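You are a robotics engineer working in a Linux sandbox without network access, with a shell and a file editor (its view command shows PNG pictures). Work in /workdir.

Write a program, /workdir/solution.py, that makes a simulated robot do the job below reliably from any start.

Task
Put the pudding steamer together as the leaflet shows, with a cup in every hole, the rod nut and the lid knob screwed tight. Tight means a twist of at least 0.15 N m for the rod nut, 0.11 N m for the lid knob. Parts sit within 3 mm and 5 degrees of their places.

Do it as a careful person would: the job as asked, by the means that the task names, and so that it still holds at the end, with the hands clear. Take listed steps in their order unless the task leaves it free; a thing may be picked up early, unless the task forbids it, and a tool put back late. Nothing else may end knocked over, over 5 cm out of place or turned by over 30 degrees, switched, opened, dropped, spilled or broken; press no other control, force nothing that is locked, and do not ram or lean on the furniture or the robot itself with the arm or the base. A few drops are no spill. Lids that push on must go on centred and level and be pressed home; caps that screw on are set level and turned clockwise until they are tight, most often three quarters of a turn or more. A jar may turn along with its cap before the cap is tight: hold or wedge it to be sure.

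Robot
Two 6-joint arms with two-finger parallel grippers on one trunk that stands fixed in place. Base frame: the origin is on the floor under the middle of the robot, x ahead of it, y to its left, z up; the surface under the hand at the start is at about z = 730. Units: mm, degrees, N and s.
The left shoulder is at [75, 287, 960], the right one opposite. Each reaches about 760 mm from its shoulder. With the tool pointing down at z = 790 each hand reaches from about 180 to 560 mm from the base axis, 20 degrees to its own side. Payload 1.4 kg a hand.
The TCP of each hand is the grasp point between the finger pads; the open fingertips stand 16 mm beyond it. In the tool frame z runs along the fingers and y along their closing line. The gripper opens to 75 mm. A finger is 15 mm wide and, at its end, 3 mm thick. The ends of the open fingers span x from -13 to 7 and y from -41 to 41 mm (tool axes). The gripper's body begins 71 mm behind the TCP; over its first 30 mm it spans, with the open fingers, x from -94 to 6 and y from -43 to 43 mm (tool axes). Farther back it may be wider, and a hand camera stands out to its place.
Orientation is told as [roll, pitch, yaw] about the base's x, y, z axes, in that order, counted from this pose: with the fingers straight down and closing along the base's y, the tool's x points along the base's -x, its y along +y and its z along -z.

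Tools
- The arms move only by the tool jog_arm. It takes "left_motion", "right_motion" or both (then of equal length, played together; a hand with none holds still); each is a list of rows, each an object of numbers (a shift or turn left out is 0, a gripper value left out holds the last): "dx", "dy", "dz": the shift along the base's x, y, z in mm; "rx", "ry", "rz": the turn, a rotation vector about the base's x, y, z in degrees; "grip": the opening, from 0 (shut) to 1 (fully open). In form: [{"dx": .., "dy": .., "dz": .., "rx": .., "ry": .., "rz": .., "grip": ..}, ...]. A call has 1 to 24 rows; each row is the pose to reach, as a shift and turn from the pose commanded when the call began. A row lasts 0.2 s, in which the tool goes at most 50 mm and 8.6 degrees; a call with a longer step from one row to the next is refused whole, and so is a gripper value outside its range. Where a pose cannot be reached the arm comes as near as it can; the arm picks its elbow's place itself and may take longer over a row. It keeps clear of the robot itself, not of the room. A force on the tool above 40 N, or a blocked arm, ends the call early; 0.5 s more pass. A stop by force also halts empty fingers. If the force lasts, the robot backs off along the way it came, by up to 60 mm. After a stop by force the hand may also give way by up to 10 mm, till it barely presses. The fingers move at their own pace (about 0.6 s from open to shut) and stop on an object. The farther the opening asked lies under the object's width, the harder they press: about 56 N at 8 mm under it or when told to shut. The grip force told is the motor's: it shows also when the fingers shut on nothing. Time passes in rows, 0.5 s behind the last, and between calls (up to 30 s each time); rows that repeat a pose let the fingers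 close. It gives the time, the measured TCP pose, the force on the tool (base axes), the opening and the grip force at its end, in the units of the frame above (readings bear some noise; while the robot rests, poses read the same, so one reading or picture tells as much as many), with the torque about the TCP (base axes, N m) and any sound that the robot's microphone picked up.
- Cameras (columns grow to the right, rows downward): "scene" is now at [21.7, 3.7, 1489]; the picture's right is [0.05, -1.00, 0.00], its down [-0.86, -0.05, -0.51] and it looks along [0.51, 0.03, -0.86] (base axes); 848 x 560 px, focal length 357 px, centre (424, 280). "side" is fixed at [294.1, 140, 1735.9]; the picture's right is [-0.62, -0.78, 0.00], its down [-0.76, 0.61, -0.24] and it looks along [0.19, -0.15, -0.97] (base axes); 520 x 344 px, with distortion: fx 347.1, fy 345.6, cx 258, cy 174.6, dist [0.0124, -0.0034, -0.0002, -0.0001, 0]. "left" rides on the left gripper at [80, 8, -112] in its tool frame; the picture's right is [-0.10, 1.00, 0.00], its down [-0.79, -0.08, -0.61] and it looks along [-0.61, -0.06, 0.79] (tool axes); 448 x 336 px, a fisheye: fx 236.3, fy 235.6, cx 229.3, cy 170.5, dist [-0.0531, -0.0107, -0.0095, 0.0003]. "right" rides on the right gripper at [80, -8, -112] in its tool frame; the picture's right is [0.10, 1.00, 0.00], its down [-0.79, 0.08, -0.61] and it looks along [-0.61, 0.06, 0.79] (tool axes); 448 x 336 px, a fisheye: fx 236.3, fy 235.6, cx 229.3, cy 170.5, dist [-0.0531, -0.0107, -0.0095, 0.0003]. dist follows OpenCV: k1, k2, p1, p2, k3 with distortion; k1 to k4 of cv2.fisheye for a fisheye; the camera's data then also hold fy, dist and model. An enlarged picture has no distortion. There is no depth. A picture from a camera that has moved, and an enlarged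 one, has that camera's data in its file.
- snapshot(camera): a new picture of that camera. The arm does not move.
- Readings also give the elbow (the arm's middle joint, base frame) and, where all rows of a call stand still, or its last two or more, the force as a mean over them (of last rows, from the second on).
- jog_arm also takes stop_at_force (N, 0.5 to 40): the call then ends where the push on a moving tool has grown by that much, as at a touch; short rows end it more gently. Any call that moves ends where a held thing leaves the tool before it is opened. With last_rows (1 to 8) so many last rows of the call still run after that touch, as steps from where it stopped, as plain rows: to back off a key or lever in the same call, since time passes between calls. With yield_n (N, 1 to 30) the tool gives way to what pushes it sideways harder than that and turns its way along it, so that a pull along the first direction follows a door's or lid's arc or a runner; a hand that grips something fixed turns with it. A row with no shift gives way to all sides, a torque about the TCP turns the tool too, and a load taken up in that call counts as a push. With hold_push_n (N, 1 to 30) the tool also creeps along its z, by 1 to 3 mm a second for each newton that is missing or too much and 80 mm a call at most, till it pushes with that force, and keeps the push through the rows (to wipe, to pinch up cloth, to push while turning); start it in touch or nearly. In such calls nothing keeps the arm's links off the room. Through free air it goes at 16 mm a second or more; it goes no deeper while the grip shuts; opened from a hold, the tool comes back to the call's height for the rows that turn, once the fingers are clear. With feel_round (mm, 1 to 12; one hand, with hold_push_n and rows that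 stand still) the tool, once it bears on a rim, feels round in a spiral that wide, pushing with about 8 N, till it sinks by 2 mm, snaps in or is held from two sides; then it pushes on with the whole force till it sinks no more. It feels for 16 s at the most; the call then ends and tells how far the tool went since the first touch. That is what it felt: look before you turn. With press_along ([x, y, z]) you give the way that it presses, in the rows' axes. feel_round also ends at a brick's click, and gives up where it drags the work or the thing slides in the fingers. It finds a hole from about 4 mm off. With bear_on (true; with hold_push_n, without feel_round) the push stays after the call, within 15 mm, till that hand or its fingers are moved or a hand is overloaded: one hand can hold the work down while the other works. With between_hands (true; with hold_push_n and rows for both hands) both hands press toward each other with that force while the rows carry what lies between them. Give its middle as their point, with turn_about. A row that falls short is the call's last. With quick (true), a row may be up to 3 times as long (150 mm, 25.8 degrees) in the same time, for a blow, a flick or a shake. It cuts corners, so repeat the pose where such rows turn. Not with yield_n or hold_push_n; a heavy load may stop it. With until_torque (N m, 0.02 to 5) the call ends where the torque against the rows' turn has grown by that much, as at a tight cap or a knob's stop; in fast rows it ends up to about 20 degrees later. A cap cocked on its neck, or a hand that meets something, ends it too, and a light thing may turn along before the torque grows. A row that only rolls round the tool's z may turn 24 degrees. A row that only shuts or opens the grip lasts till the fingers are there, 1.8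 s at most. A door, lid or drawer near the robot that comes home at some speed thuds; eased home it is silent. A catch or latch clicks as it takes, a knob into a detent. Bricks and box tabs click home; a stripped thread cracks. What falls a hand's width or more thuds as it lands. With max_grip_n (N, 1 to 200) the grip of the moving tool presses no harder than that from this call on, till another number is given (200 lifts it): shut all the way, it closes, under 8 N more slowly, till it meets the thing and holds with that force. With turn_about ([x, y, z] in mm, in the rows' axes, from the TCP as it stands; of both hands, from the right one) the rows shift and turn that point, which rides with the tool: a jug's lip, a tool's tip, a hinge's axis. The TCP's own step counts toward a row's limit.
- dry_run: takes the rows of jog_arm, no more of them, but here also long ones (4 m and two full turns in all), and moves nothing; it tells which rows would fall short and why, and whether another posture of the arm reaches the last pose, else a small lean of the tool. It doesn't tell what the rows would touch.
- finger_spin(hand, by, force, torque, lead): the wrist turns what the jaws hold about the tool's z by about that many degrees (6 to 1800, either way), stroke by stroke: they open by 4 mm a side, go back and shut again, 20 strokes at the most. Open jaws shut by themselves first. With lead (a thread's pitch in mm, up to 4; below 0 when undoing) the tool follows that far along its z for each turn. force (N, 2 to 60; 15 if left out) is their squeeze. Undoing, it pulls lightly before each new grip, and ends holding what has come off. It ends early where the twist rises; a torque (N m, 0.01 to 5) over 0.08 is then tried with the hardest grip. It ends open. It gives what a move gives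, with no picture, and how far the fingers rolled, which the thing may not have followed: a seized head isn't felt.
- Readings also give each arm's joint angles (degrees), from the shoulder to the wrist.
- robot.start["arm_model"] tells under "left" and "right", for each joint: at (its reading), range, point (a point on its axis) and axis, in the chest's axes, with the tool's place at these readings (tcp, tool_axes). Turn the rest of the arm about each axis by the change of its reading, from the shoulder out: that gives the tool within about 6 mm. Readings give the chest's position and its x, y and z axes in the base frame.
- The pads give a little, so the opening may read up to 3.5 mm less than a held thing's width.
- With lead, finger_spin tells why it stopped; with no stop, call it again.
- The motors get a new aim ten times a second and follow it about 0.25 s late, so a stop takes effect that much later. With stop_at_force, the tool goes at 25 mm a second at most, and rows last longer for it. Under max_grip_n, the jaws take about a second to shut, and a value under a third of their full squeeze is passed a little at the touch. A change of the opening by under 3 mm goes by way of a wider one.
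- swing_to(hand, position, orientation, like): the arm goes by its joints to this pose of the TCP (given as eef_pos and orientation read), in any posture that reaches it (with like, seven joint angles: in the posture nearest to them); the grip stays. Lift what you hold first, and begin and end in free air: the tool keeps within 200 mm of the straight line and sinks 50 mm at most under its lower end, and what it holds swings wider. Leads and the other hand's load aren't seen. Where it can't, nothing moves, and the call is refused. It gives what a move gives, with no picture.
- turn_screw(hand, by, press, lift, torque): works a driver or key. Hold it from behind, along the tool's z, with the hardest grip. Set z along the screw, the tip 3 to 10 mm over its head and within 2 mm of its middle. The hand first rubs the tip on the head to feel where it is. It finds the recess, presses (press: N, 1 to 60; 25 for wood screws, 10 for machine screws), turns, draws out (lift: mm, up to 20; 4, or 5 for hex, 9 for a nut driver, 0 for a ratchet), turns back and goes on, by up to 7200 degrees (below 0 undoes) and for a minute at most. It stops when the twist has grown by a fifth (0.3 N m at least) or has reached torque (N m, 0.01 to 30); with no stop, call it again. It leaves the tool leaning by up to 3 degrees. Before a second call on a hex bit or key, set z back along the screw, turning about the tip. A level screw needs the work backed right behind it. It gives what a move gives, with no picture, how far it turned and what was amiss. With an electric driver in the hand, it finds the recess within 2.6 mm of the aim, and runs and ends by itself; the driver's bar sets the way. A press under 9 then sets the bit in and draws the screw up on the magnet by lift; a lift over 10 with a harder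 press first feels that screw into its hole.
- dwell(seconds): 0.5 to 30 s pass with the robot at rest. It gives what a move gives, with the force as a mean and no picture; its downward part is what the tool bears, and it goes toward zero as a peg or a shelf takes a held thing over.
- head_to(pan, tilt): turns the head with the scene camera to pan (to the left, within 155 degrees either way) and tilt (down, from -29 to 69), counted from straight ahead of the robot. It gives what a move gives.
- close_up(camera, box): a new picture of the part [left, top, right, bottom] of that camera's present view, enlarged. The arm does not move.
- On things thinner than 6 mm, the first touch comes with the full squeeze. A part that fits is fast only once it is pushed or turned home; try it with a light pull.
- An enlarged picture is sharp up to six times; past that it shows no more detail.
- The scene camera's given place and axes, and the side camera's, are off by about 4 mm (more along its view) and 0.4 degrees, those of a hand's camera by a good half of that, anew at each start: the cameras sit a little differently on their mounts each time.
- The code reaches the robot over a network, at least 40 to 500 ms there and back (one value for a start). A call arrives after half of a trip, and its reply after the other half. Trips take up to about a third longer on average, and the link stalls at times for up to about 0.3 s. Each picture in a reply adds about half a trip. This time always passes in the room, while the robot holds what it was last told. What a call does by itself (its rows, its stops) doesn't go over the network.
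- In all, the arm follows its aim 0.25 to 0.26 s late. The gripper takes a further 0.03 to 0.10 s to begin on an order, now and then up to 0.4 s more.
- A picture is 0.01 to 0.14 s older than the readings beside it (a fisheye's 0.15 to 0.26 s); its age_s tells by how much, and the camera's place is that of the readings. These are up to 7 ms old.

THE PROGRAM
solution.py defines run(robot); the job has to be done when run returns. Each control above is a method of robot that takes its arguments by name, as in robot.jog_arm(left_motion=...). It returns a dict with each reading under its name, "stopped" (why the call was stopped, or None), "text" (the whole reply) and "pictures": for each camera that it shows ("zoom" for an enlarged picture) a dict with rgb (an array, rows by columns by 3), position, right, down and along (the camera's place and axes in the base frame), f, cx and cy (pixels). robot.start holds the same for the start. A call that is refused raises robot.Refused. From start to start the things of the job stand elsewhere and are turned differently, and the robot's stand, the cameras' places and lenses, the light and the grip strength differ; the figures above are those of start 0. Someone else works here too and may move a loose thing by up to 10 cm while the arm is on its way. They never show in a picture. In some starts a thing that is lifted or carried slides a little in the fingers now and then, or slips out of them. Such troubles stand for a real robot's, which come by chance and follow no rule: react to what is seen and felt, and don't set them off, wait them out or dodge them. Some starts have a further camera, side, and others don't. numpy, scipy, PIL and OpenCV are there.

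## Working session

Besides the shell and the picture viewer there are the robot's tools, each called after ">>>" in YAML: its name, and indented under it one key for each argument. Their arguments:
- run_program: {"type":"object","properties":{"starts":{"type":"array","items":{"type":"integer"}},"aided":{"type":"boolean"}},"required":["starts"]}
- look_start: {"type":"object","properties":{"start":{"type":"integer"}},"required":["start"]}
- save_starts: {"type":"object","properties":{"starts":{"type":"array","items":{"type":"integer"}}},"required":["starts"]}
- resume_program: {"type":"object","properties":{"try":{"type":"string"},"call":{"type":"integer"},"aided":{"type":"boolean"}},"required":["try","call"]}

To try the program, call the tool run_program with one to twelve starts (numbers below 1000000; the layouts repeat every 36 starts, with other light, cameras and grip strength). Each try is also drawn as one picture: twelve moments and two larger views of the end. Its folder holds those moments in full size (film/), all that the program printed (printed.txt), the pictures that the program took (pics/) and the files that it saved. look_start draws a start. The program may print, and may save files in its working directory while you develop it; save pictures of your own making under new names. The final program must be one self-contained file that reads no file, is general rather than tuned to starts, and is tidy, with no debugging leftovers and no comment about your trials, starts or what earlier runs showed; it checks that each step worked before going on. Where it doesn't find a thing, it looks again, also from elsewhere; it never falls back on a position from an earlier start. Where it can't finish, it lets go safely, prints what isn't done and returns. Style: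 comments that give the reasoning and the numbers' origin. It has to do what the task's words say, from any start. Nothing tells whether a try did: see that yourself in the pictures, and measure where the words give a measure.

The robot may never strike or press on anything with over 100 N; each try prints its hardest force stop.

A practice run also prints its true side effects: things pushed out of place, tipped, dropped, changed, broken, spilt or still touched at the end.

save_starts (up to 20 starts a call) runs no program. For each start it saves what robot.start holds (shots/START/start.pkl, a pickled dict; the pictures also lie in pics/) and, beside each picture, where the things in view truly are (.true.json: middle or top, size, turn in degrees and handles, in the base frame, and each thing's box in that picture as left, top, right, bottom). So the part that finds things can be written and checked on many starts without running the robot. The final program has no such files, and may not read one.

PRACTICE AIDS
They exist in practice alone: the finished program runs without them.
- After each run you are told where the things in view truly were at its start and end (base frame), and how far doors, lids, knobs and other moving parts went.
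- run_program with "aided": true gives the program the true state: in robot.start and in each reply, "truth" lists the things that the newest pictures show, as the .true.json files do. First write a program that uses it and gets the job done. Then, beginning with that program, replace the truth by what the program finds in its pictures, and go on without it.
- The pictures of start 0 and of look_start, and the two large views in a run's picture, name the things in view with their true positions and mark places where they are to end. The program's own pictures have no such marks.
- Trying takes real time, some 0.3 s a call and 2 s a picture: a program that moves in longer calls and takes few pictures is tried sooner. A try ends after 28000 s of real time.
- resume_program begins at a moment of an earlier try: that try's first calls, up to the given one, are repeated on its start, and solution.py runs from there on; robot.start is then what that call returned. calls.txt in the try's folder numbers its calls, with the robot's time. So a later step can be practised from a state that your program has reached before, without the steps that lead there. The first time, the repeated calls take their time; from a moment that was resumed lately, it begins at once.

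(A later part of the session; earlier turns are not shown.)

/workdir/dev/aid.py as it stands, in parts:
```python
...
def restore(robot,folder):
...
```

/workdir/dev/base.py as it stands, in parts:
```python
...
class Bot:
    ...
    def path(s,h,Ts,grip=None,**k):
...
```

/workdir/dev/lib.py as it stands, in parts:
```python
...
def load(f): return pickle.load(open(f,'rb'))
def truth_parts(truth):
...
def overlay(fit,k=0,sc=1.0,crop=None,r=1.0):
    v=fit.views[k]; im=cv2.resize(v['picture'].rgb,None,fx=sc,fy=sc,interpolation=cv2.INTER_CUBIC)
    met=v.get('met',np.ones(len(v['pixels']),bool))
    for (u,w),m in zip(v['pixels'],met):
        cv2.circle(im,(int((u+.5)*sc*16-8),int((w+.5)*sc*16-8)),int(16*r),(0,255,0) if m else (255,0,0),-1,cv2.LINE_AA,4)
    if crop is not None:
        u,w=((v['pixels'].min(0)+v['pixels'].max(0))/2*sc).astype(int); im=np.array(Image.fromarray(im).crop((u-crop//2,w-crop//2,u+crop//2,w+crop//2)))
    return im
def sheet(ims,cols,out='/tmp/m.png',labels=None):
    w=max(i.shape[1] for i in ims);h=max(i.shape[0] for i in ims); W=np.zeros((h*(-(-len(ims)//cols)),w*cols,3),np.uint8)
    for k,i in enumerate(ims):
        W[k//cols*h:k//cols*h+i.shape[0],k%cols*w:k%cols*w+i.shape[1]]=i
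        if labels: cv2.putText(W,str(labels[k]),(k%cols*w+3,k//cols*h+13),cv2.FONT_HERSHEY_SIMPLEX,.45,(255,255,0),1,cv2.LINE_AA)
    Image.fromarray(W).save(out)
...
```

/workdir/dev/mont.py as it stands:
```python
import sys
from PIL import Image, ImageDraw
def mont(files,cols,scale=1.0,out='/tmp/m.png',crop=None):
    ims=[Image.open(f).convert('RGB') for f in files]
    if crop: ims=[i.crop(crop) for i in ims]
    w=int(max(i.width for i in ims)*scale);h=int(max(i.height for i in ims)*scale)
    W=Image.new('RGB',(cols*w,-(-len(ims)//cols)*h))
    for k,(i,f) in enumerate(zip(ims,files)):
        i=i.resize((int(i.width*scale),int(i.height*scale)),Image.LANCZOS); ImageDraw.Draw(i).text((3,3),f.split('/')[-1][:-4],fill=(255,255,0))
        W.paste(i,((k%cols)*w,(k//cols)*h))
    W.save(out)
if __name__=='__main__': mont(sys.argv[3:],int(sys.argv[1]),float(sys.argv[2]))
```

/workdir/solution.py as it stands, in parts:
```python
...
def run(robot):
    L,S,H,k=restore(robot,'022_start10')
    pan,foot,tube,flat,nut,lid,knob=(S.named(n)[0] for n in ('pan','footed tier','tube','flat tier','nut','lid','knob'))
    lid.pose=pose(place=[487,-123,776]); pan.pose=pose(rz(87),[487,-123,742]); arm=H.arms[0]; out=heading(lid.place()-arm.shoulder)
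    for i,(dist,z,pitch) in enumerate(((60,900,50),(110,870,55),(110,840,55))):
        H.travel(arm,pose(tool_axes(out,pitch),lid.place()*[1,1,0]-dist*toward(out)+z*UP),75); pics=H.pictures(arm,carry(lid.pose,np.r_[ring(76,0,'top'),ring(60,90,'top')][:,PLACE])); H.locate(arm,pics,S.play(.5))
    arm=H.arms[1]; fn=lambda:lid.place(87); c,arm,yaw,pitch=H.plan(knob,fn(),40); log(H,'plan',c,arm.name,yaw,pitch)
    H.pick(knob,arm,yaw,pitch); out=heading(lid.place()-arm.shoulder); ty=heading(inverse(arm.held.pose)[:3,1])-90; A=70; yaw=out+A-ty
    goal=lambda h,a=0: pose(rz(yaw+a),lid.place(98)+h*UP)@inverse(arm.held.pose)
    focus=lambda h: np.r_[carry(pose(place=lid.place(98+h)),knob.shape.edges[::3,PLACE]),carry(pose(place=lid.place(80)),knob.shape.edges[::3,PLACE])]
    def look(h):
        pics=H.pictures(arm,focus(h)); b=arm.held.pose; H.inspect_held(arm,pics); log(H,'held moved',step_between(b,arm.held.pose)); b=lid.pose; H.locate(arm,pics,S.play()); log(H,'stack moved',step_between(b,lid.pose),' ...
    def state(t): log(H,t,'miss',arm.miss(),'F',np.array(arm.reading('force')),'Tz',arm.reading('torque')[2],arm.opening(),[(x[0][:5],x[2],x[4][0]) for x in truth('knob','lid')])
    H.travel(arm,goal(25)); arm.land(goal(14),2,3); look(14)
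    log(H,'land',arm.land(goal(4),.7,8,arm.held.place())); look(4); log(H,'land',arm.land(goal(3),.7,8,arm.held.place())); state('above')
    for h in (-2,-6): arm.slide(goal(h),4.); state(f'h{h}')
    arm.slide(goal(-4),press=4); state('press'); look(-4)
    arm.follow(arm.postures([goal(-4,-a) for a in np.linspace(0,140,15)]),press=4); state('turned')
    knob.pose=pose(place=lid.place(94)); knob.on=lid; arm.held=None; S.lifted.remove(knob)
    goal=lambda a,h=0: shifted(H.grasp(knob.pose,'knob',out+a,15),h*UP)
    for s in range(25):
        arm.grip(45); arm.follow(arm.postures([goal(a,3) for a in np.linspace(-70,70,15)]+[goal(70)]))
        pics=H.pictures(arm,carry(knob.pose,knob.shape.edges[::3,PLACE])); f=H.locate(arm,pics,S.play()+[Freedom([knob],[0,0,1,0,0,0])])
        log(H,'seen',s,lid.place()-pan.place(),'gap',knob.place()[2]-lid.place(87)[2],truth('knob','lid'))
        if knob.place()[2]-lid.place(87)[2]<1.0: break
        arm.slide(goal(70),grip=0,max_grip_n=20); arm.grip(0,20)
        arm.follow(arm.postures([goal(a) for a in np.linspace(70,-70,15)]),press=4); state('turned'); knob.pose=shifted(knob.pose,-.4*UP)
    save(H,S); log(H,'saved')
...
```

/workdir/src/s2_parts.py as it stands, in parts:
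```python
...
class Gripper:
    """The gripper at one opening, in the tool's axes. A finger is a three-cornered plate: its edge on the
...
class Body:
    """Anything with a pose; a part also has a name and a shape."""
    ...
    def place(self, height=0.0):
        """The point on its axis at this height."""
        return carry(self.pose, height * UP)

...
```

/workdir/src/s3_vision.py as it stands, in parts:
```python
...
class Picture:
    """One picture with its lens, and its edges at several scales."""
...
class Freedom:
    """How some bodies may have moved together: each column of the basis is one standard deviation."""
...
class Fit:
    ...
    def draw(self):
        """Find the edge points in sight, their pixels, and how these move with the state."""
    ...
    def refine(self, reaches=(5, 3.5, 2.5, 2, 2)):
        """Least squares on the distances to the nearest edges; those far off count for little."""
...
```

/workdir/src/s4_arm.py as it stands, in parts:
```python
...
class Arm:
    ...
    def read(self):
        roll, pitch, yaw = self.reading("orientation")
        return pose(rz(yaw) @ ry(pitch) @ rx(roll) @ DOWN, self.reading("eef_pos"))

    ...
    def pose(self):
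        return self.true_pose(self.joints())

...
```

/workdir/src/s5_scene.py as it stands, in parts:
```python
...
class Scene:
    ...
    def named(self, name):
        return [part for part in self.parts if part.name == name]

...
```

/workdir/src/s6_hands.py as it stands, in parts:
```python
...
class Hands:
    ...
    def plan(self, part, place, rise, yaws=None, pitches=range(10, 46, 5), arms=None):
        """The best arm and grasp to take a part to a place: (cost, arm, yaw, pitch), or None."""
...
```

```bash
cd /workdir && python dev/mont.py 2 1.0 runs/010_start8/scene.png runs/010_start18/scene.png runs/010_start18/tile0.png runs/010_start18/tile1.png && python - <<'E'
import pickle,glob
for f in sorted(glob.glob('/workdir/runs/0[01]*/scene.pkl')):
    d=pickle.load(open(f,'rb'))
    if 'f' in d: print(f,d['f'],d['position'],d['along'],d['rgb'].shape)
d=pickle.load(open('/workdir/runs/010_start18/tile0.pkl','rb')); print({k:v for k,v in d.items() if k!='rgb'},d['rgb'].shape)
d=pickle.load(open('/workdir/runs/010_start18/scene.pkl','rb')); print(d['truth'][:3]); print([t['name'] for t in d['truth']])
E
```

```text
/workdir/runs/004_start0/scene.pkl 357.4 [2.6900e+01 1.0000e-01 1.4946e+03] [ 5.741e-01  7.000e-04 -8.188e-01] (560, 848, 3)
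/workdir/runs/004_start6/scene.pkl 354.1 [  26.9   -0.  1494.7] [ 5.744e-01 -6.000e-04 -8.186e-01] (560, 848, 3)
/workdir/runs/005_start6/scene.pkl 354.1 [  26.9   -0.  1494.7] [ 5.744e-01 -6.000e-04 -8.186e-01] (560, 848, 3)
/workdir/runs/006_start6/scene.pkl 354.1 [  26.9   -0.  1494.7] [ 5.744e-01 -6.000e-04 -8.186e-01] (560, 848, 3)
/workdir/runs/007_start6/scene.pkl 354.1 [  26.9   -0.  1494.7] [ 5.744e-01 -6.000e-04 -8.186e-01] (560, 848, 3)
/workdir/runs/009_start0/scene.pkl 357.4 [2.6700e+01 2.0000e-01 1.4944e+03] [ 0.5721  0.0011 -0.8202] (560, 848, 3)
/workdir/runs/010_start1/scene.pkl 319.2 [2.6800e+01 1.0000e-01 1.4945e+03] [ 0.5726  0.001  -0.8199] (560, 848, 3)
/workdir/runs/010_start10/scene.pkl 371.4 [ 2.6800e+01 -1.0000e-01  1.4946e+03] [ 5.741e-01 -3.000e-04 -8.188e-01] (560, 848, 3)
/workdir/runs/010_start12/scene.pkl 381.7 [  26.9    0.  1494.7] [ 5.742e-01  3.000e-04 -8.187e-01] (560, 848, 3)
/workdir/runs/010_start15/scene.pkl 335.2 [2.6900e+01 1.0000e-01 1.4946e+03] [ 5.738e-01  3.000e-04 -8.190e-01] (560, 848, 3)
/workdir/runs/010_start16/scene.pkl 369.4 [ 2.6800e+01 -2.0000e-01  1.4946e+03] [ 0.5742 -0.0014 -0.8187] (560, 848, 3)
/workdir/runs/010_start17/scene.pkl 341.7 [  26.8   -0.  1494.6] [ 5.739e-01 -7.000e-04 -8.189e-01] (560, 848, 3)
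/workdir/runs/010_start18/scene.pkl 316.5 [  26.7    0.  1494.5] [ 0.5722  0.     -0.8201] (560, 848, 3)
/workdir/runs/010_start19/scene.pkl 363.4 [ 2.6800e+01 -1.0000e-01  1.4946e+03] [ 5.733e-01 -8.000e-04 -8.193e-01] (560, 848, 3)
/workdir/runs/010_start3/scene.pkl 392.3 [2.6900e+01 1.0000e-01 1.4946e+03] [ 5.744e-01  3.000e-04 -8.186e-01] (560, 848, 3)
/workdir/runs/010_start8/scene.pkl 416.7 [2.6800e+01 1.0000e-01 1.4945e+03] [ 5.724e-01 -8.000e-04 -8.199e-01] (560, 848, 3)
{'position': array([  26.7,    0. , 1494.5]), 'right': array([ 0., -1.,  0.]), 'down': array([-0.8201,  0.    , -0.5722]), 'along': array([ 0.5722,  0.    , -0.8201]), 'f': 958.0, 'cx': 820.5, 'cy': 296.6, 'age_s': 0.014, 'read': {'left': array([[-9.99992385e-01, -1.69028436e-03, -3.51762989e-03,
         2.30200000e+02],
       [-1.74531773e-03,  9.99875205e-01,  1.57012018e-02,
         4.33500000e+02],
       [ 3.49065142e-03,  1.57072216e-02, -9.99870541e-01,
         9.99100000e+02],
       [ 0.00000000e+00,  0.00000000e+00,  0.00000000e+00,
         1.00000000e+00]]), 'right': array([[-1.00000000e+00,  0.00000000e+00,  0.00000000e+00,
         2.32400000e+02],
       [ 0.00000000e+00,  9.99945169e-01, -1.04717841e-02,
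        -4.30200000e+02],
       [ 0.00000000e+00, -1.04717841e-02, -9.99945169e-01,
         9.99800000e+02],
       [ 0.00000000e+00,  0.00000000e+00,  0.00000000e+00,
         1.00000000e+00]])}, 'q': {'left': array([-31.4,  -4.5, 104.6,  79.6,  90.8, -31.3]), 'right': array([-30.7,  -4.4, 104.4,  79.8,  90.5, -30.7])}, 'width': {'left': 75.0, 'right': 75.0}, 'truth': [{'name': 'steamer pan', 'centre': [540.0, 30.0, 765.0], 'size': [210.0, 162.0, 46.0], 'yaw': -90.0, 'tilt': 0, 'foot_top_z': [742.0, 788.0]}, {'name': 'footed tier', 'centre': [373.0, 40.0, 788.0], 'size': [138.0, 138.0, 93.0], 'yaw': -90.0, 'tilt': 0, 'foot_top_z': [742.0, 835.0]}, {'name': 'spacer tube', 'centre': [366.0, -80.0, 762.0], 'size': [16.0, 16.0, 40.0], 'yaw': -159.0, 'tilt': 0, 'foot_top_z': [742.0, 782.0]}, {'name': 'flat tier', 'centre': [457.0, -202.0, 750.0], 'size': [138.0, 138.0, 16.0], 'yaw': -93.0, 'tilt': 0, 'foot_top_z': [742.0, 758.0]}, {'name': 'pudding cup', 'centre': [277.0, 320.0, 752.0], 'size': [51.0, 48.0, 32.0], 'yaw': 69.0, 'tilt': 24, 'foot_top_z': [724.0, 779.0]}, {'name': 'pudding cup', 'centre': [338.0, 243.0, 758.0], 'size': [51.0, 48.0, 32.0], 'yaw': -8.0, 'tilt': 0, 'foot_top_z': [742.0, 774.0]}, {'name': 'pudding cup', 'centre': [270.0, 156.0, 751.0], 'size': [51.0, 48.0, 32.0], 'yaw': -141.0, 'tilt': 70, 'foot_top_z': [716.0, 786.0]}, {'name': 'pudding cup', 'centre': [413.0, 313.0, 758.0], 'size': [51.0, 48.0, 32.0], 'yaw': 90.0, 'tilt': 0, 'foot_top_z': [742.0, 774.0]}, {'name': 'pudding cup', 'centre': [413.0, 232.0, 758.0], 'size': [51.0, 48.0, 32.0], 'yaw': 90.0, 'tilt': 0, 'foot_top_z': [742.0, 774.0]}, {'name': 'pudding cup', 'centre': [413.0, 151.0, 758.0], 'size': [51.0, 48.0, 32.0], 'yaw': 90.0, 'tilt': 0, 'foot_top_z': [742.0, 774.0]}, {'name': 'domed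 lid', 'centre': [545.0, 252.0, 791.0], 'size': [153.0, 153.0, 98.0], 'yaw': 90.0, 'tilt': 0, 'foot_top_z': [742.0, 840.0]}, {'name': 'rod nut', 'centre': [602.0, -259.0, 751.0], 'size': [25.0, 24.0, 18.0], 'yaw': 115.0, 'tilt': 0, 'foot_top_z': [742.0, 760.0]}, {'name': 'lid knob', 'centre': [296.0, -286.0, 756.0], 'size': [32.0, 32.0, 28.0], 'yaw': 35.0, 'tilt': 0, 'foot_top_z': [742.0, 770.0]}, {'name': 'green t-shirt', 'centre': [436.0, 490.0, 760.0], 'corners': [[298.0, 559.0, 750.0], [362.0, 444.0, 777.0], [544.0, 395.0, 736.0], [520.0, 588.0, 742.0]], 'top_z': 814.0, 'own_corners': [[457.0, 535.0, 736.0], [423.0, 483.0, 761.0], [525.0, 579.0, 736.0], [353.0, 520.0, 735.0]], 'lies_open': 0.2, 'neck': [533.0, 410.0, 737.0]}, {'name': 'folded maroon t-shirt', 'centre': [485.0, -423.0, 761.0], 'size': [215.0, 244.0, 21.0], 'yaw': -89.0, 'tilt': 0, 'foot_top_z': [751.0, 771.0]}, {'name': 'folded grey t-shirt', 'centre': [493.0, -418.0, 740.0], 'size': [215.0, 244.0, 21.0], 'yaw': -91.0, 'tilt': 0, 'foot_top_z': [728.0, 752.0]}]} (560, 848, 3)
[{'name': 'steamer pan', 'centre': [540.0, 30.0, 765.0], 'size': [210.0, 162.0, 46.0], 'yaw': -90.0, 'tilt': 0, 'foot_top_z': [742.0, 788.0]}, {'name': 'footed tier', 'centre': [373.0, 40.0, 788.0], 'size': [138.0, 138.0, 93.0], 'yaw': -90.0, 'tilt': 0, 'foot_top_z': [742.0, 835.0]}, {'name': 'spacer tube', 'centre': [366.0, -80.0, 762.0], 'size': [16.0, 16.0, 40.0], 'yaw': -159.0, 'tilt': 0, 'foot_top_z': [742.0, 782.0]}]
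['steamer pan', 'footed tier', 'spacer tube', 'flat tier', 'pudding cup', 'pudding cup', 'pudding cup', 'pudding cup', 'pudding cup', 'pudding cup', 'domed lid', 'rod nut', 'lid knob', 'green t-shirt', 'folded maroon t-shirt', 'folded grey t-shirt']
```

View /tmp/m.png

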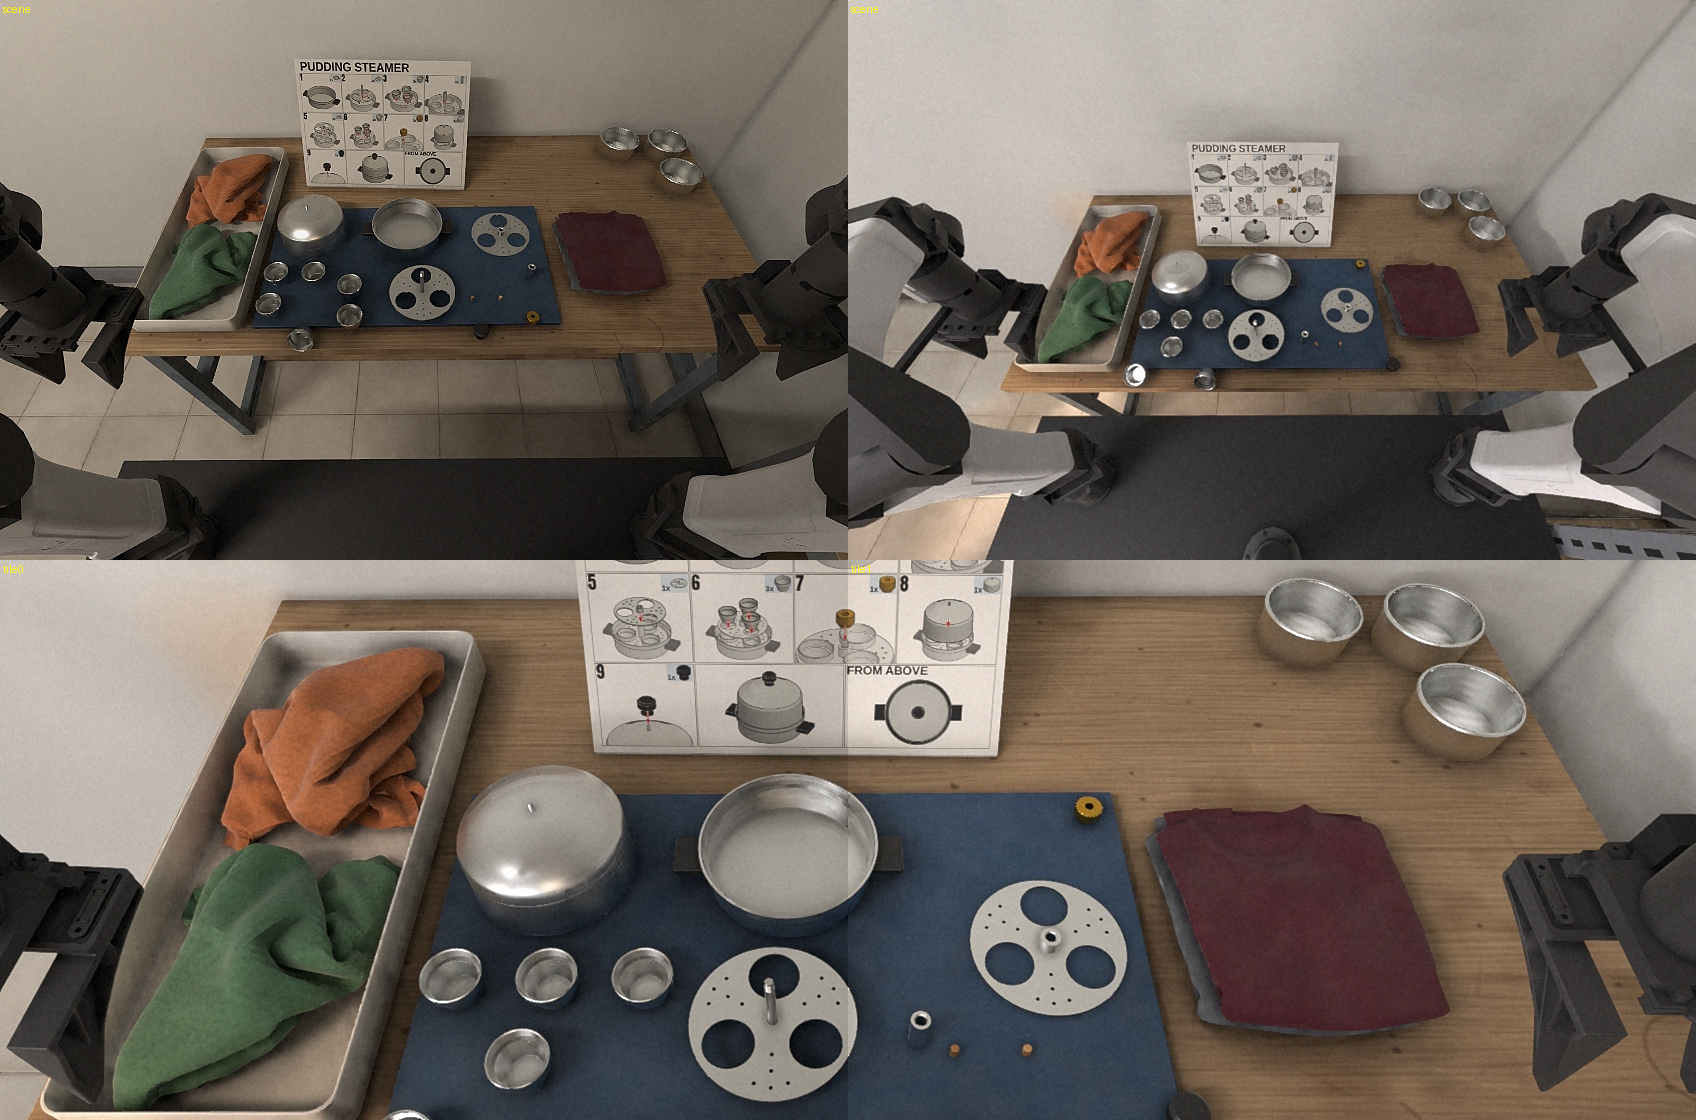

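```bash
cd /workdir && python - <<'E'
s=open('runs/023_start10/solution.py').read()
a=s.index("    for i,(dist,z,pitch)"); b=s.index("    arm=H.arms[1]; fn=")
s=s[:a]+s[b:]
s=s.replace("c,arm,yaw,pitch=H.plan(knob,fn(),40)","c,arm,yaw,pitch=H.plan(knob,fn(),40,pitches=(15,20),arms=[arm])").replace("A=70","A=60").replace("np.linspace(0,140,15)","np.linspace(0,120,15)").replace("'knob',out+a,15","'knob',out+a,20")
open('solution.py','w').write(s)
E
cat > /tmp/t.py <<'E'
import sys; sys.path.insert(0,'/workdir/dev')
import os; os.chdir('/tmp')
from aid import *
class R:
    class Refused(Exception): pass
    start=load('/workdir/shots/10/start.pkl')
L,S,H,k=restore(R,'022_start10'); knob=S.named('knob')[0]; lid=S.named('lid')[0]; lid.pose=pose(place=[487,-123,776])
print(knob.place())
for p in (5,10,15,20,25,30,35,40): print(p,H.plan(knob,lid.place(87),40,pitches=(p,),arms=[H.arms[1]]))
E
python /tmp/t.py
```

```text
[ 225. -219.  730.]
5 None
10 (np.float64(12.01897033512477), <lib.Arm object at 0x7ff0eed01310>, 71.11885310467959, 10)
15 (np.float64(12.64616116792103), <lib.Arm object at 0x7ff0eed01310>, 71.11885310467959, 15)
20 None
25 None
30 None
35 None
40 None
```

```bash
cd /workdir && sed -i "s/pitches=(15,20)/pitches=(15,)/; s/'knob',out+a,20/'knob',out+a,18/" solution.py && cat solution.py | head -12 | cut -c1-220
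```

```text
import sys; sys.path.insert(0,'/workdir/dev')
from aid import *
def run(robot):
    L,S,H,k=restore(robot,'022_start10')
    pan,foot,tube,flat,nut,lid,knob=(S.named(n)[0] for n in ('pan','footed tier','tube','flat tier','nut','lid','knob'))
    lid.pose=pose(place=[487,-123,776]); pan.pose=pose(rz(87),[487,-123,742]); arm=H.arms[0]; out=heading(lid.place()-arm.shoulder)
    arm=H.arms[1]; fn=lambda:lid.place(87); c,arm,yaw,pitch=H.plan(knob,fn(),40,pitches=(15,),arms=[arm]); log(H,'plan',c,arm.name,yaw,pitch)
    H.pick(knob,arm,yaw,pitch); out=heading(lid.place()-arm.shoulder); ty=heading(inverse(arm.held.pose)[:3,1])-90; A=60; yaw=out+A-ty
    goal=lambda h,a=0: pose(rz(yaw+a),lid.place(98)+h*UP)@inverse(arm.held.pose)
    focus=lambda h: np.r_[carry(pose(place=lid.place(98+h)),knob.shape.edges[::3,PLACE]),carry(pose(place=lid.place(80)),knob.shape.edges[::3,PLACE])]
    def look(h):
        pics=H.pictures(arm,focus(h)); b=arm.held.pose; H.inspect_held(arm,pics); log(H,'held moved',step_between(b,arm.held.pose)); b=lid.pose; H.locate(arm,pics,S.play()); log(H,'stack moved',step_between(b,lid.pose),'
```

>>> resume_program:
  try: "022_start10"
  call: 799
  aided: true

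```text
start 10: the program ran to its end; ended at 1772 s after 296 calls; force stops 0; side effects: dome knob on the floor; picture: runs/024_start10/film.png
truly, at the start (base frame, mm): steamer pan middle [490.0, -120.0, 765.0], turned -90.0 degrees; footed tier middle [323.0, -110.0, 788.0], turned -90.0 degrees; spacer tube middle [322.0, -235.0, 762.0], turned 59.0 degrees; flat tier middle [490.0, -342.0, 750.0], turned -90.0 degrees; pudding cup middle [282.0, 163.0, 758.0], turned 90.0 degrees; pudding cup middle [282.0, 82.0, 758.0], turned 90.0 degrees; pudding cup middle [282.0, 1.0, 758.0], turned 90.0 degrees; pudding cup middle [344.0, 159.0, 758.0], turned -85.0 degrees; pudding cup middle [373.0, 90.0, 758.0], turned -179.0 degrees; pudding cup middle [363.0, 1.0, 758.0], turned 90.0 degrees; domed lid middle [501.0, 83.0, 791.0], turned -97.0 degrees; rod nut middle [217.0, -326.0, 742.0], turned 79.0 degrees; lid knob middle [225.0, -219.0, 744.0], turned -11.0 degrees; steamer board middle [415.0, -120.0, 741.0], turned -90.0 degrees; green t-shirt middle [386.0, 340.0, 760.0], its own corners (two of the hem, then the upper outer ends) [[407.0, 385.0, 736.0], [373.0, 333.0, 761.0], [475.0, 429.0, 736.0], [303.0, 370.0, 735.0]], the middle of its top edge [483.0, 260.0, 737.0], 20% lying open; folded maroon t-shirt middle [435.0, -573.0, 761.0], turned -89.0 degrees
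truly, at the end (base frame, mm): steamer pan middle [521.0, -86.0, 765.0], turned -91.0 degrees; domed lid middle [522.0, -85.0, 825.0], turned -164.0 degrees; lid knob middle [84.0, -606.0, 15.0], turned 116.0 degrees; green t-shirt middle [386.0, 340.0, 760.0], its own corners (two of the hem, then the upper outer ends) [[407.0, 385.0, 736.0], [373.0, 333.0, 761.0], [475.0, 429.0, 736.0], [303.0, 370.0, 735.0]], the middle of its top edge [483.0, 260.0, 737.0], 20% lying open; folded maroon t-shirt middle [435.0, -573.0, 761.0], turned -89.0 degrees; folded grey t-shirt middle [443.0, -568.0, 740.0], turned -91.0 degrees; wash tray middle [512.0, 340.0, 755.0], turned -90.0 degrees; steamer board middle [415.0, -120.0, 741.0], turned -90.0 degrees
```

```bash
cd /workdir/runs/024_start10 && cut -c1-260 log.txt | head -70; ls *.jpg | head -50
```

```text
 799 plan 12.65 right 71.12 15
 802 001_locate right cam [1.0 -0.3 0.1 0.0 -0.1 -0.2] boar:30:0.90 pan:58:0.91 lid:29:0.83 knob:190:0.66
 807 002_locate right cam [0.8 0.6 0.2 -0.0 0.1 0.1] boar:19:0.79 pan:56:0.66 lid:12:0.83 knob:184:0.74
 807 at grasp [-0.7 -0.7 3.4 0.0 0.3 0.1]
 808 gripped 30.40 20.50 [2.7 -0.1 3.7 -0.2 -0.5 -0.0]
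 811 003_held right knob:136:0.78
 811 lifted 30.40 0.78 [-0.7 -0.1 0.1 0.1 0.4 -0.0] sag [0.7 0.7 1.0 -0.1 0.3 0.1]
 816 004_held right knob:138:0.71
 816 held moved [0.1 0.0 -0.2 0.1 0.1 -0.0]
 816 005_locate right cam [0.3 0.3 -1.5 0.1 0.5 0.1] boar:49:0.98 pan:17:1.00 lid:127:0.76
 816 stack moved [0.3 -2.4 0.0 0.0 0.0 0.0] at [-0.4 2.7 10.9] [('domed lid', [487.0, -123.0, 825.0], -114.0, 0, [776.0, 874.0]), ('lid knob', [487.0, -123.0, 901.0], 2.0, 0, [887.0, 915.0])]
 819 land 0.01
 821 006_held right knob:136:0.68
 821 held moved [-0.1 -0.0 0.3 -0.0 -0.1 0.0]
 821 007_locate right cam [0.5 -0.3 -0.5 0.1 -0.0 -0.0] boar:46:1.00 pan:18:1.00 lid:96:0.81
 821 stack moved [0.0 -0.3 0.0 0.0 0.0 0.0] at [0.7 0.4 4.2] [('domed lid', [487.0, -123.0, 825.0], -114.0, 0, [776.0, 874.0]), ('lid knob', [487.0, -126.0, 894.0], 2.0, 1, [880.0, 908.0])]
 822 land 0.30
 822 above miss [-0.0 0.1 1.6 0.2 -0.5 0.2] F [1.2 1.2 0.1] Tz -0.06 30.40 [('domed', -114.0, 776.0), ('lid k', 2.0, 881.0)]
 823 h-2 miss [0.0 -0.1 3.0 0.2 -0.6 0.1] F [1.1 0.7 0.1] Tz 0.01 30.40 [('domed', -114.0, 776.0), ('lid k', 2.0, 877.0)]
 824 h-6 miss [0.9 0.6 5.2 0.3 -0.8 0.2] F [0.4 1.1 -0.5] Tz -0.03 30.40 [('domed', -114.0, 776.0), ('lid k', 2.0, 875.0)]
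 825 press miss [-0.4 -0.2 1.1 0.1 -0.4 0.2] F [-0.3 -0.5 2.7] Tz -0.01 30.40 [('domed', -114.0, 776.0), ('lid k', 2.0, 874.0)]
 827 008_held right knob:138:0.69
 827 held moved [0.1 -0.0 -0.1 0.0 0.1 -0.0]
 827 009_locate right cam [0.6 0.3 0.5 -0.2 0.0 0.1] boar:44:0.89 pan:20:1.00 lid:86:0.78
 827 stack moved [-0.3 -1.0 0.0 0.0 0.0 0.0] at [0.5 0.4 -2.6] [('domed lid', [487.0, -123.0, 825.0], -114.0, 0, [776.0, 874.0]), ('lid knob', [487.0, -127.0, 888.0], 2.0, 1, [874.0, 902.0])]
 829 turned miss [-2.1 1.3 2.4 -0.4 0.6 0.6] F [-0.5 -0.1 4.7] Tz -0.01 30.40 [('domed', -114.0, 776.0), ('lid k', -117.0, 874.0)]
 831 !! jog_arm None ['heard: thud, thud, thud, thud']
 834 010_locate right cam [0.9 -0.2 0.1 -0.1 0.1 0.1] boar:45:1.00 pan:19:1.00 lid:87:0.75 knob:188:0.06
 834 seen 0 [0.0 -3.2 34.0] gap 7.91 [('domed lid', [487.0, -123.0, 825.0], -114.0, 0, [776.0, 874.0]), ('lid knob', [84.0, -606.0, 15.0], 116.0, 66, [-10.0, 39.0])]
 838 turned miss [-3.5 -2.6 -7.8 -1.4 2.2 0.0] F [0.8 0.3 0.1] Tz 0.00 0.00 [('domed', -114.0, 776.0), ('lid k', 116.0, -10.0)]
 843 011_locate right cam [0.5 -0.5 0.5 -0.1 0.0 0.1] boar:45:0.96 pan:21:1.00 lid:95:0.85 knob:192:0.03
 843 seen 1 [1.3 -1.1 34.0] gap 7.03 [('domed lid', [489.0, -121.0, 825.0], -114.0, 0, [776.0, 874.0]), ('lid knob', [84.0, -606.0, 15.0], 116.0, 66, [-10.0, 39.0])]
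 847 turned miss [-5.0 -3.3 -9.6 -1.5 2.2 0.1] F [-1.3 -1.4 -1.1] Tz 0.00 0.00 [('domed', -114.0, 776.0), ('lid k', 116.0, -10.0)]
 852 012_locate right cam [-0.5 -1.0 -0.2 -0.0 -0.1 0.0] boar:44:0.95 pan:20:0.25 lid:94:0.52 knob:168:0.05
 852 seen 2 [3.5 -0.4 34.0] gap 6.45 [('domed lid', [497.0, -114.0, 825.0], -112.0, 0, [776.0, 874.0]), ('lid knob', [84.0, -606.0, 15.0], 116.0, 66, [-10.0, 39.0])]
 856 turned miss [-5.2 -2.6 -11.0 -1.5 2.5 0.1] F [-1.0 -1.4 -0.3] Tz -0.02 0.00 [('domed', -112.0, 776.0), ('lid k', 116.0, -10.0)]
 861 013_locate right cam [-0.3 -1.5 -0.3 -0.0 0.1 0.0] boar:43:0.95 pan:22:1.00 lid:86:0.78 knob:190:0.06
 861 seen 3 [2.0 -1.7 34.0] gap 5.15 [('domed lid', [497.0, -112.0, 825.0], -113.0, 0, [776.0, 874.0]), ('lid knob', [84.0, -606.0, 15.0], 116.0, 66, [-10.0, 39.0])]
 865 turned miss [-4.4 -2.2 -9.6 -1.5 2.2 0.1] F [0.7 0.1 -0.9] Tz -0.01 0.00 [('domed', -113.0, 776.0), ('lid k', 116.0, -10.0)]
 870 014_locate right cam [0.4 -0.6 0.1 0.0 0.0 0.0] boar:42:0.95 pan:21:1.00 lid:100:0.74 knob:190:0.05
 870 seen 4 [1.8 -0.5 34.0] gap 5.28 [('domed lid', [497.0, -112.0, 825.0], -113.0, 0, [776.0, 874.0]), ('lid knob', [84.0, -606.0, 15.0], 116.0, 66, [-10.0, 39.0])]
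 874 turned miss [-4.6 -2.8 -8.9 -1.5 2.5 0.4] F [-1.5 -1.1 0.2] Tz 0.02 0.00 [('domed', -113.0, 776.0), ('lid k', 116.0, -10.0)]
 879 015_locate right cam [0.3 -0.6 0.0 0.0 0.0 0.0] boar:41:0.95 pan:21:1.00 lid:101:0.80 knob:192:0.03
 879 seen 5 [2.0 0.1 34.0] gap 5.31 [('domed lid', [498.0, -111.0, 825.0], -113.0, 0, [776.0, 874.0]), ('lid knob', [84.0, -606.0, 15.0], 116.0, 66, [-10.0, 39.0])]
 883 turned miss [-4.5 -1.2 -9.2 -1.5 2.2 0.3] F [-2.1 -0.5 0.2] Tz 0.00 0.00 [('domed', -113.0, 776.0), ('lid k', 116.0, -10.0)]
 888 016_locate right cam [-0.4 -0.8 -0.2 0.0 -0.0 0.0] boar:41:0.95 pan:20:0.30 lid:90:0.47 knob:188:0.07
 888 seen 6 [3.4 -0.6 34.0] gap 5.33 [('domed lid', [503.0, -106.0, 825.0], -111.0, 0, [776.0, 874.0]), ('lid knob', [84.0, -606.0, 15.0], 116.0, 66, [-10.0, 39.0])]
 892 turned miss [-4.3 -2.5 -9.9 -1.4 2.1 0.2] F [-0.6 -0.7 -0.6] Tz 0.03 0.00 [('domed', -111.0, 776.0), ('lid k', 116.0, -10.0)]
 897 017_locate right cam [-0.2 -1.4 0.2 -0.0 -0.1 0.0] boar:40:0.93 pan:22:1.00 lid:97:0.84 knob:190:0.02
 897 seen 7 [2.8 0.3 34.0] gap 4.73 [('domed lid', [503.0, -106.0, 825.0], -111.0, 0, [776.0, 874.0]), ('lid knob', [84.0, -606.0, 15.0], 116.0, 66, [-10.0, 39.0])]
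 901 turned miss [-4.7 -3.0 -9.4 -1.5 2.0 0.1] F [1.5 0.9 0.5] Tz 0.01 0.00 [('domed', -111.0, 776.0), ('lid k', 116.0, -10.0)]
 906 018_locate right cam [0.1 -0.6 -0.1 0.0 0.0 0.0] boar:38:0.95 pan:21:1.00 lid:99:0.84 knob:188:0.05
 906 seen 8 [2.0 0.2 34.0] gap 4.16 [('domed lid', [504.0, -104.0, 825.0], -112.0, 0, [776.0, 874.0]), ('lid knob', [84.0, -606.0, 15.0], 116.0, 66, [-10.0, 39.0])]
 910 turned miss [-4.1 -2.9 -8.8 -1.3 2.1 0.0] F [1.7 0.8 -0.7] Tz 0.00 0.00 [('domed', -112.0, 776.0), ('lid k', 116.0, -10.0)]
 915 019_locate right cam [0.3 -0.5 -0.3 0.1 0.0 0.0] boar:41:0.95 pan:20:0.95 lid:100:0.82 knob:186:0.04
 915 seen 9 [2.1 0.6 34.0] gap 5.43 [('domed lid', [504.0, -104.0, 825.0], -112.0, 0, [776.0, 874.0]), ('lid knob', [84.0, -606.0, 15.0], 116.0, 66, [-10.0, 39.0])]
 919 turned miss [-4.8 -1.4 -10.4 -1.5 2.5 0.3] F [-3.8 -2.0 -1.8] Tz 0.00 0.00 [('domed', -112.0, 776.0), ('lid k', 116.0, -10.0)]
 924 020_locate right cam [-0.9 -1.3 -0.3 -0.0 -0.0 0.0] boar:39:0.85 pan:20:1.00 lid:89:0.78 knob:188:0.04
 924 seen 10 [1.9 -1.3 34.0] gap 4.59 [('domed lid', [509.0, -99.0, 825.0], -111.0, 0, [776.0, 874.0]), ('lid knob', [84.0, -606.0, 15.0], 116.0, 66, [-10.0, 39.0])]
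 928 turned miss [-4.7 -0.7 -10.4 -1.5 2.0 0.3] F [-1.7 0.2 0.4] Tz -0.01 0.00 [('domed', -111.0, 776.0), ('lid k', 116.0, -10.0)]
 933 021_locate right cam [-0.1 -0.8 0.1 -0.0 -0.0 0.0] boar:40:0.82 pan:21:1.00 lid:97:0.81 knob:192:0.04
 933 seen 11 [2.3 0.1 34.0] gap 3.99 [('domed lid', [510.0, -97.0, 825.0], -111.0, 0, [776.0, 874.0]), ('lid knob', [84.0, -606.0, 15.0], 116.0, 66, [-10.0, 39.0])]
 937 turned miss [-4.4 -1.5 -10.6 -1.5 2.4 0.2] F [-1.6 -0.7 0.8] Tz -0.01 0.00 [('domed', -111.0, 776.0), ('lid k', 116.0, -10.0)]
 942 022_locate right cam [-0.5 -1.2 0.2 0.0 -0.0 -0.0] boar:37:0.81 pan:21:1.00 lid:101:0.81 knob:192:0.04
 942 seen 12 [2.1 0.4 34.0] gap 3.29 [('domed lid', [513.0, -94.0, 825.0], -111.0, 0, [776.0, 874.0]), ('lid knob', [84.0, -606.0, 15.0], 116.0, 66, [-10.0, 39.0])]
 946 turned miss [-3.7 9.8 -8.3 0.8 1.8 0.7] F [0.1 1.1 -0.1] Tz 0.04 4.60 [('domed', -130.0, 776.0), ('lid k', 116.0, -10.0)]
 951 023_locate right cam [0.5 -0.2 -0.5 0.0 0.1 0.0] boar:39:0.79 pan:17:1.00 lid:86:0.86 knob:188:0.05
 951 seen 13 [0.3 -2.3 34.0] gap 4.71 [('domed lid', [512.0, -96.0, 825.0], -130.0, 0, [776.0, 874.0]), ('lid knob', [84.0, -606.0, 15.0], 116.0, 66, [-10.0, 39.0])]
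 955 turned miss [-3.9 -2.5 -9.7 -1.5 2.3 0.1] F [-0.7 -1.1 -0.3] Tz 0.02 0.00 [('domed', -130.0, 776.0), ('lid k', 116.0, -10.0)]
 960 024_locate right cam [-0.1 -0.2 0.2 0.0 -0.1 0.0] boar:39:0.85 pan:21:1.00 lid:98:0.89 knob:190:0.06
001_locate.jpg
002_locate.jpg
003_held.jpg
004_held.jpg
005_locate.jpg
006_held.jpg
007_locate.jpg
008_held.jpg
009_locate.jpg
010_locate.jpg
011_locate.jpg
012_locate.jpg
013_locate.jpg
014_locate.jpg
015_locate.jpg
016_locate.jpg
017_locate.jpg
018_locate.jpg
019_locate.jpg
020_locate.jpg
021_locate.jpg
022_locate.jpg
023_locate.jpg
024_locate.jpg
025_locate.jpg
026_locate.jpg
027_locate.jpg
028_locate.jpg
029_locate.jpg
030_locate.jpg
031_locate.jpg
032_locate.jpg
033_locate.jpg
034_locate.jpg
```

```bash
cd /workdir/runs/024_start10 && python ../../dev/mont.py 2 0.85 005_locate.jpg 006_held.jpg 007_locate.jpg 009_locate.jpg 010_locate.jpg 001_locate.jpg && python - <<'E'
import sys; sys.path.insert(0,'/workdir/dev')
from lib import *
for n in ('005_locate','007_locate','009_locate','010_locate'):
    d=load(n+'.pkl'); print(n,[(p[0],p[2][:3,3].round(1)) for p in d['parts'] if p[0] in('pan','lid','board')],[(t['name'],t['centre']) for t in d['truth'] if 'lid' in t['name'] or 'pan' in t['name']])
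E
```

```text
005_locate [('board', array([ 415. , -120. ,  741.9])), ('pan', array([ 487.9, -123.2,  742. ])), ('lid', array([ 487.4, -125.8,  776.2]))] [('steamer pan', [487.0, -123.0, 765.0]), ('domed lid', [487.0, -123.0, 825.0]), ('lid knob', [487.0, -123.0, 901.0])]
007_locate [('board', array([ 414.8, -120.1,  741.9])), ('pan', array([ 487.6, -122.8,  742. ])), ('lid', array([ 487.4, -125.9,  776.2]))] [('steamer pan', [487.0, -123.0, 765.0]), ('domed lid', [487.0, -123.0, 825.0]), ('lid knob', [487.0, -126.0, 894.0])]
009_locate [('board', array([ 414.9, -119.8,  742. ])), ('pan', array([ 487.3, -123.5,  742. ])), ('lid', array([ 487.1, -126.8,  776. ]))] [('steamer pan', [487.0, -123.0, 765.0]), ('domed lid', [487.0, -123.0, 825.0]), ('lid knob', [487.0, -127.0, 888.0])]
010_locate [('board', array([ 414.7, -119.8,  742. ])), ('pan', array([ 488.2, -124.1,  742. ])), ('lid', array([ 488.5, -127.3,  776. ]))] [('steamer pan', [488.0, -123.0, 765.0]), ('domed lid', [487.0, -123.0, 825.0]), ('lid knob', [84.0, -606.0, 15.0])]
```

View /tmp/m.png

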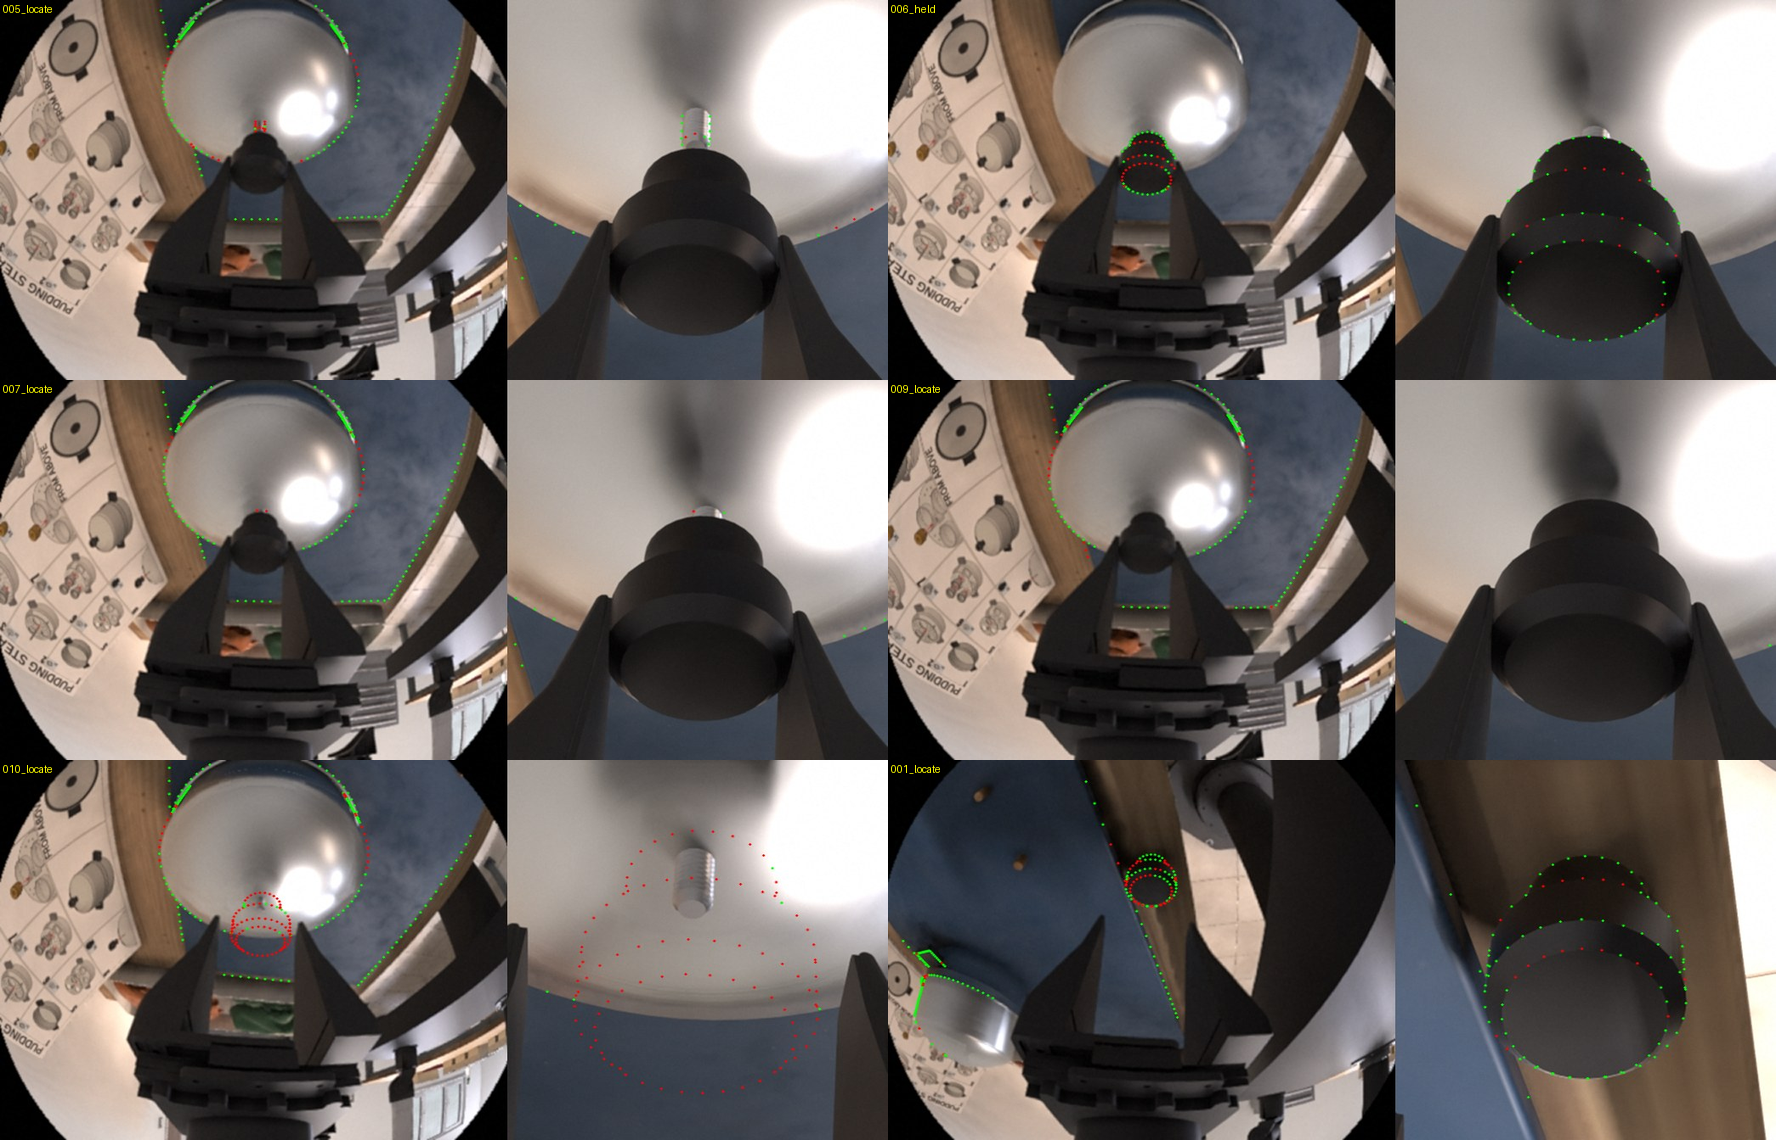

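```bash
cd /workdir/dev && cat > refit.py <<'E'
from lib import *
def bodies(d):
    cam=Body(d['cam']); parts=[Body(p[1],p[0]) for p in d['parts']]
    for b,p in zip(parts,d['parts']): b.doubt=p[3]
    scr=[Body(p[1],p[0]) if p[0] else Body(p[1],shape=Gripper(2*p[2])) for p in d['screens']]
    al=[cam]+parts+scr; fr=[Freedom([al[i] for i in idx],basis,pivot) for idx,basis,pivot in d['freedoms']]
    return [Picture(p) for p in d['pics']],cam,parts,scr,fr
def tr(d,name): return [p for p in truth_parts(d['truth']) if p.name==name][0]
E
cat > /tmp/t.py <<'E'
import sys; sys.path.insert(0,'/workdir/dev')
from refit import *
ims=[]
for n in ('005_locate','010_locate'):
    d=load(f'/workdir/runs/024_start10/{n}.pkl'); pics,cam,parts,scr,fr=bodies(d)
    parts=[p for p in parts if p.name in('board','pan','lid')]
    for p in parts[1:]: p.pose=pose(p.pose[:3,:3],tr(d,p.name).place())
    f=Fit(pics,cam,parts,fr[:1],scr); f.refine((2,)); f.state*=0; f.draw()
    ims.append(overlay(f,0,3.4,r=1.3)[:760,350:1250]); ims.append(overlay(f,1,1.7,r=1.3)[:760])
sheet(ims,2)
E
rm -f /tmp/m.png; python /tmp/t.py
```

```text
(no output)
```

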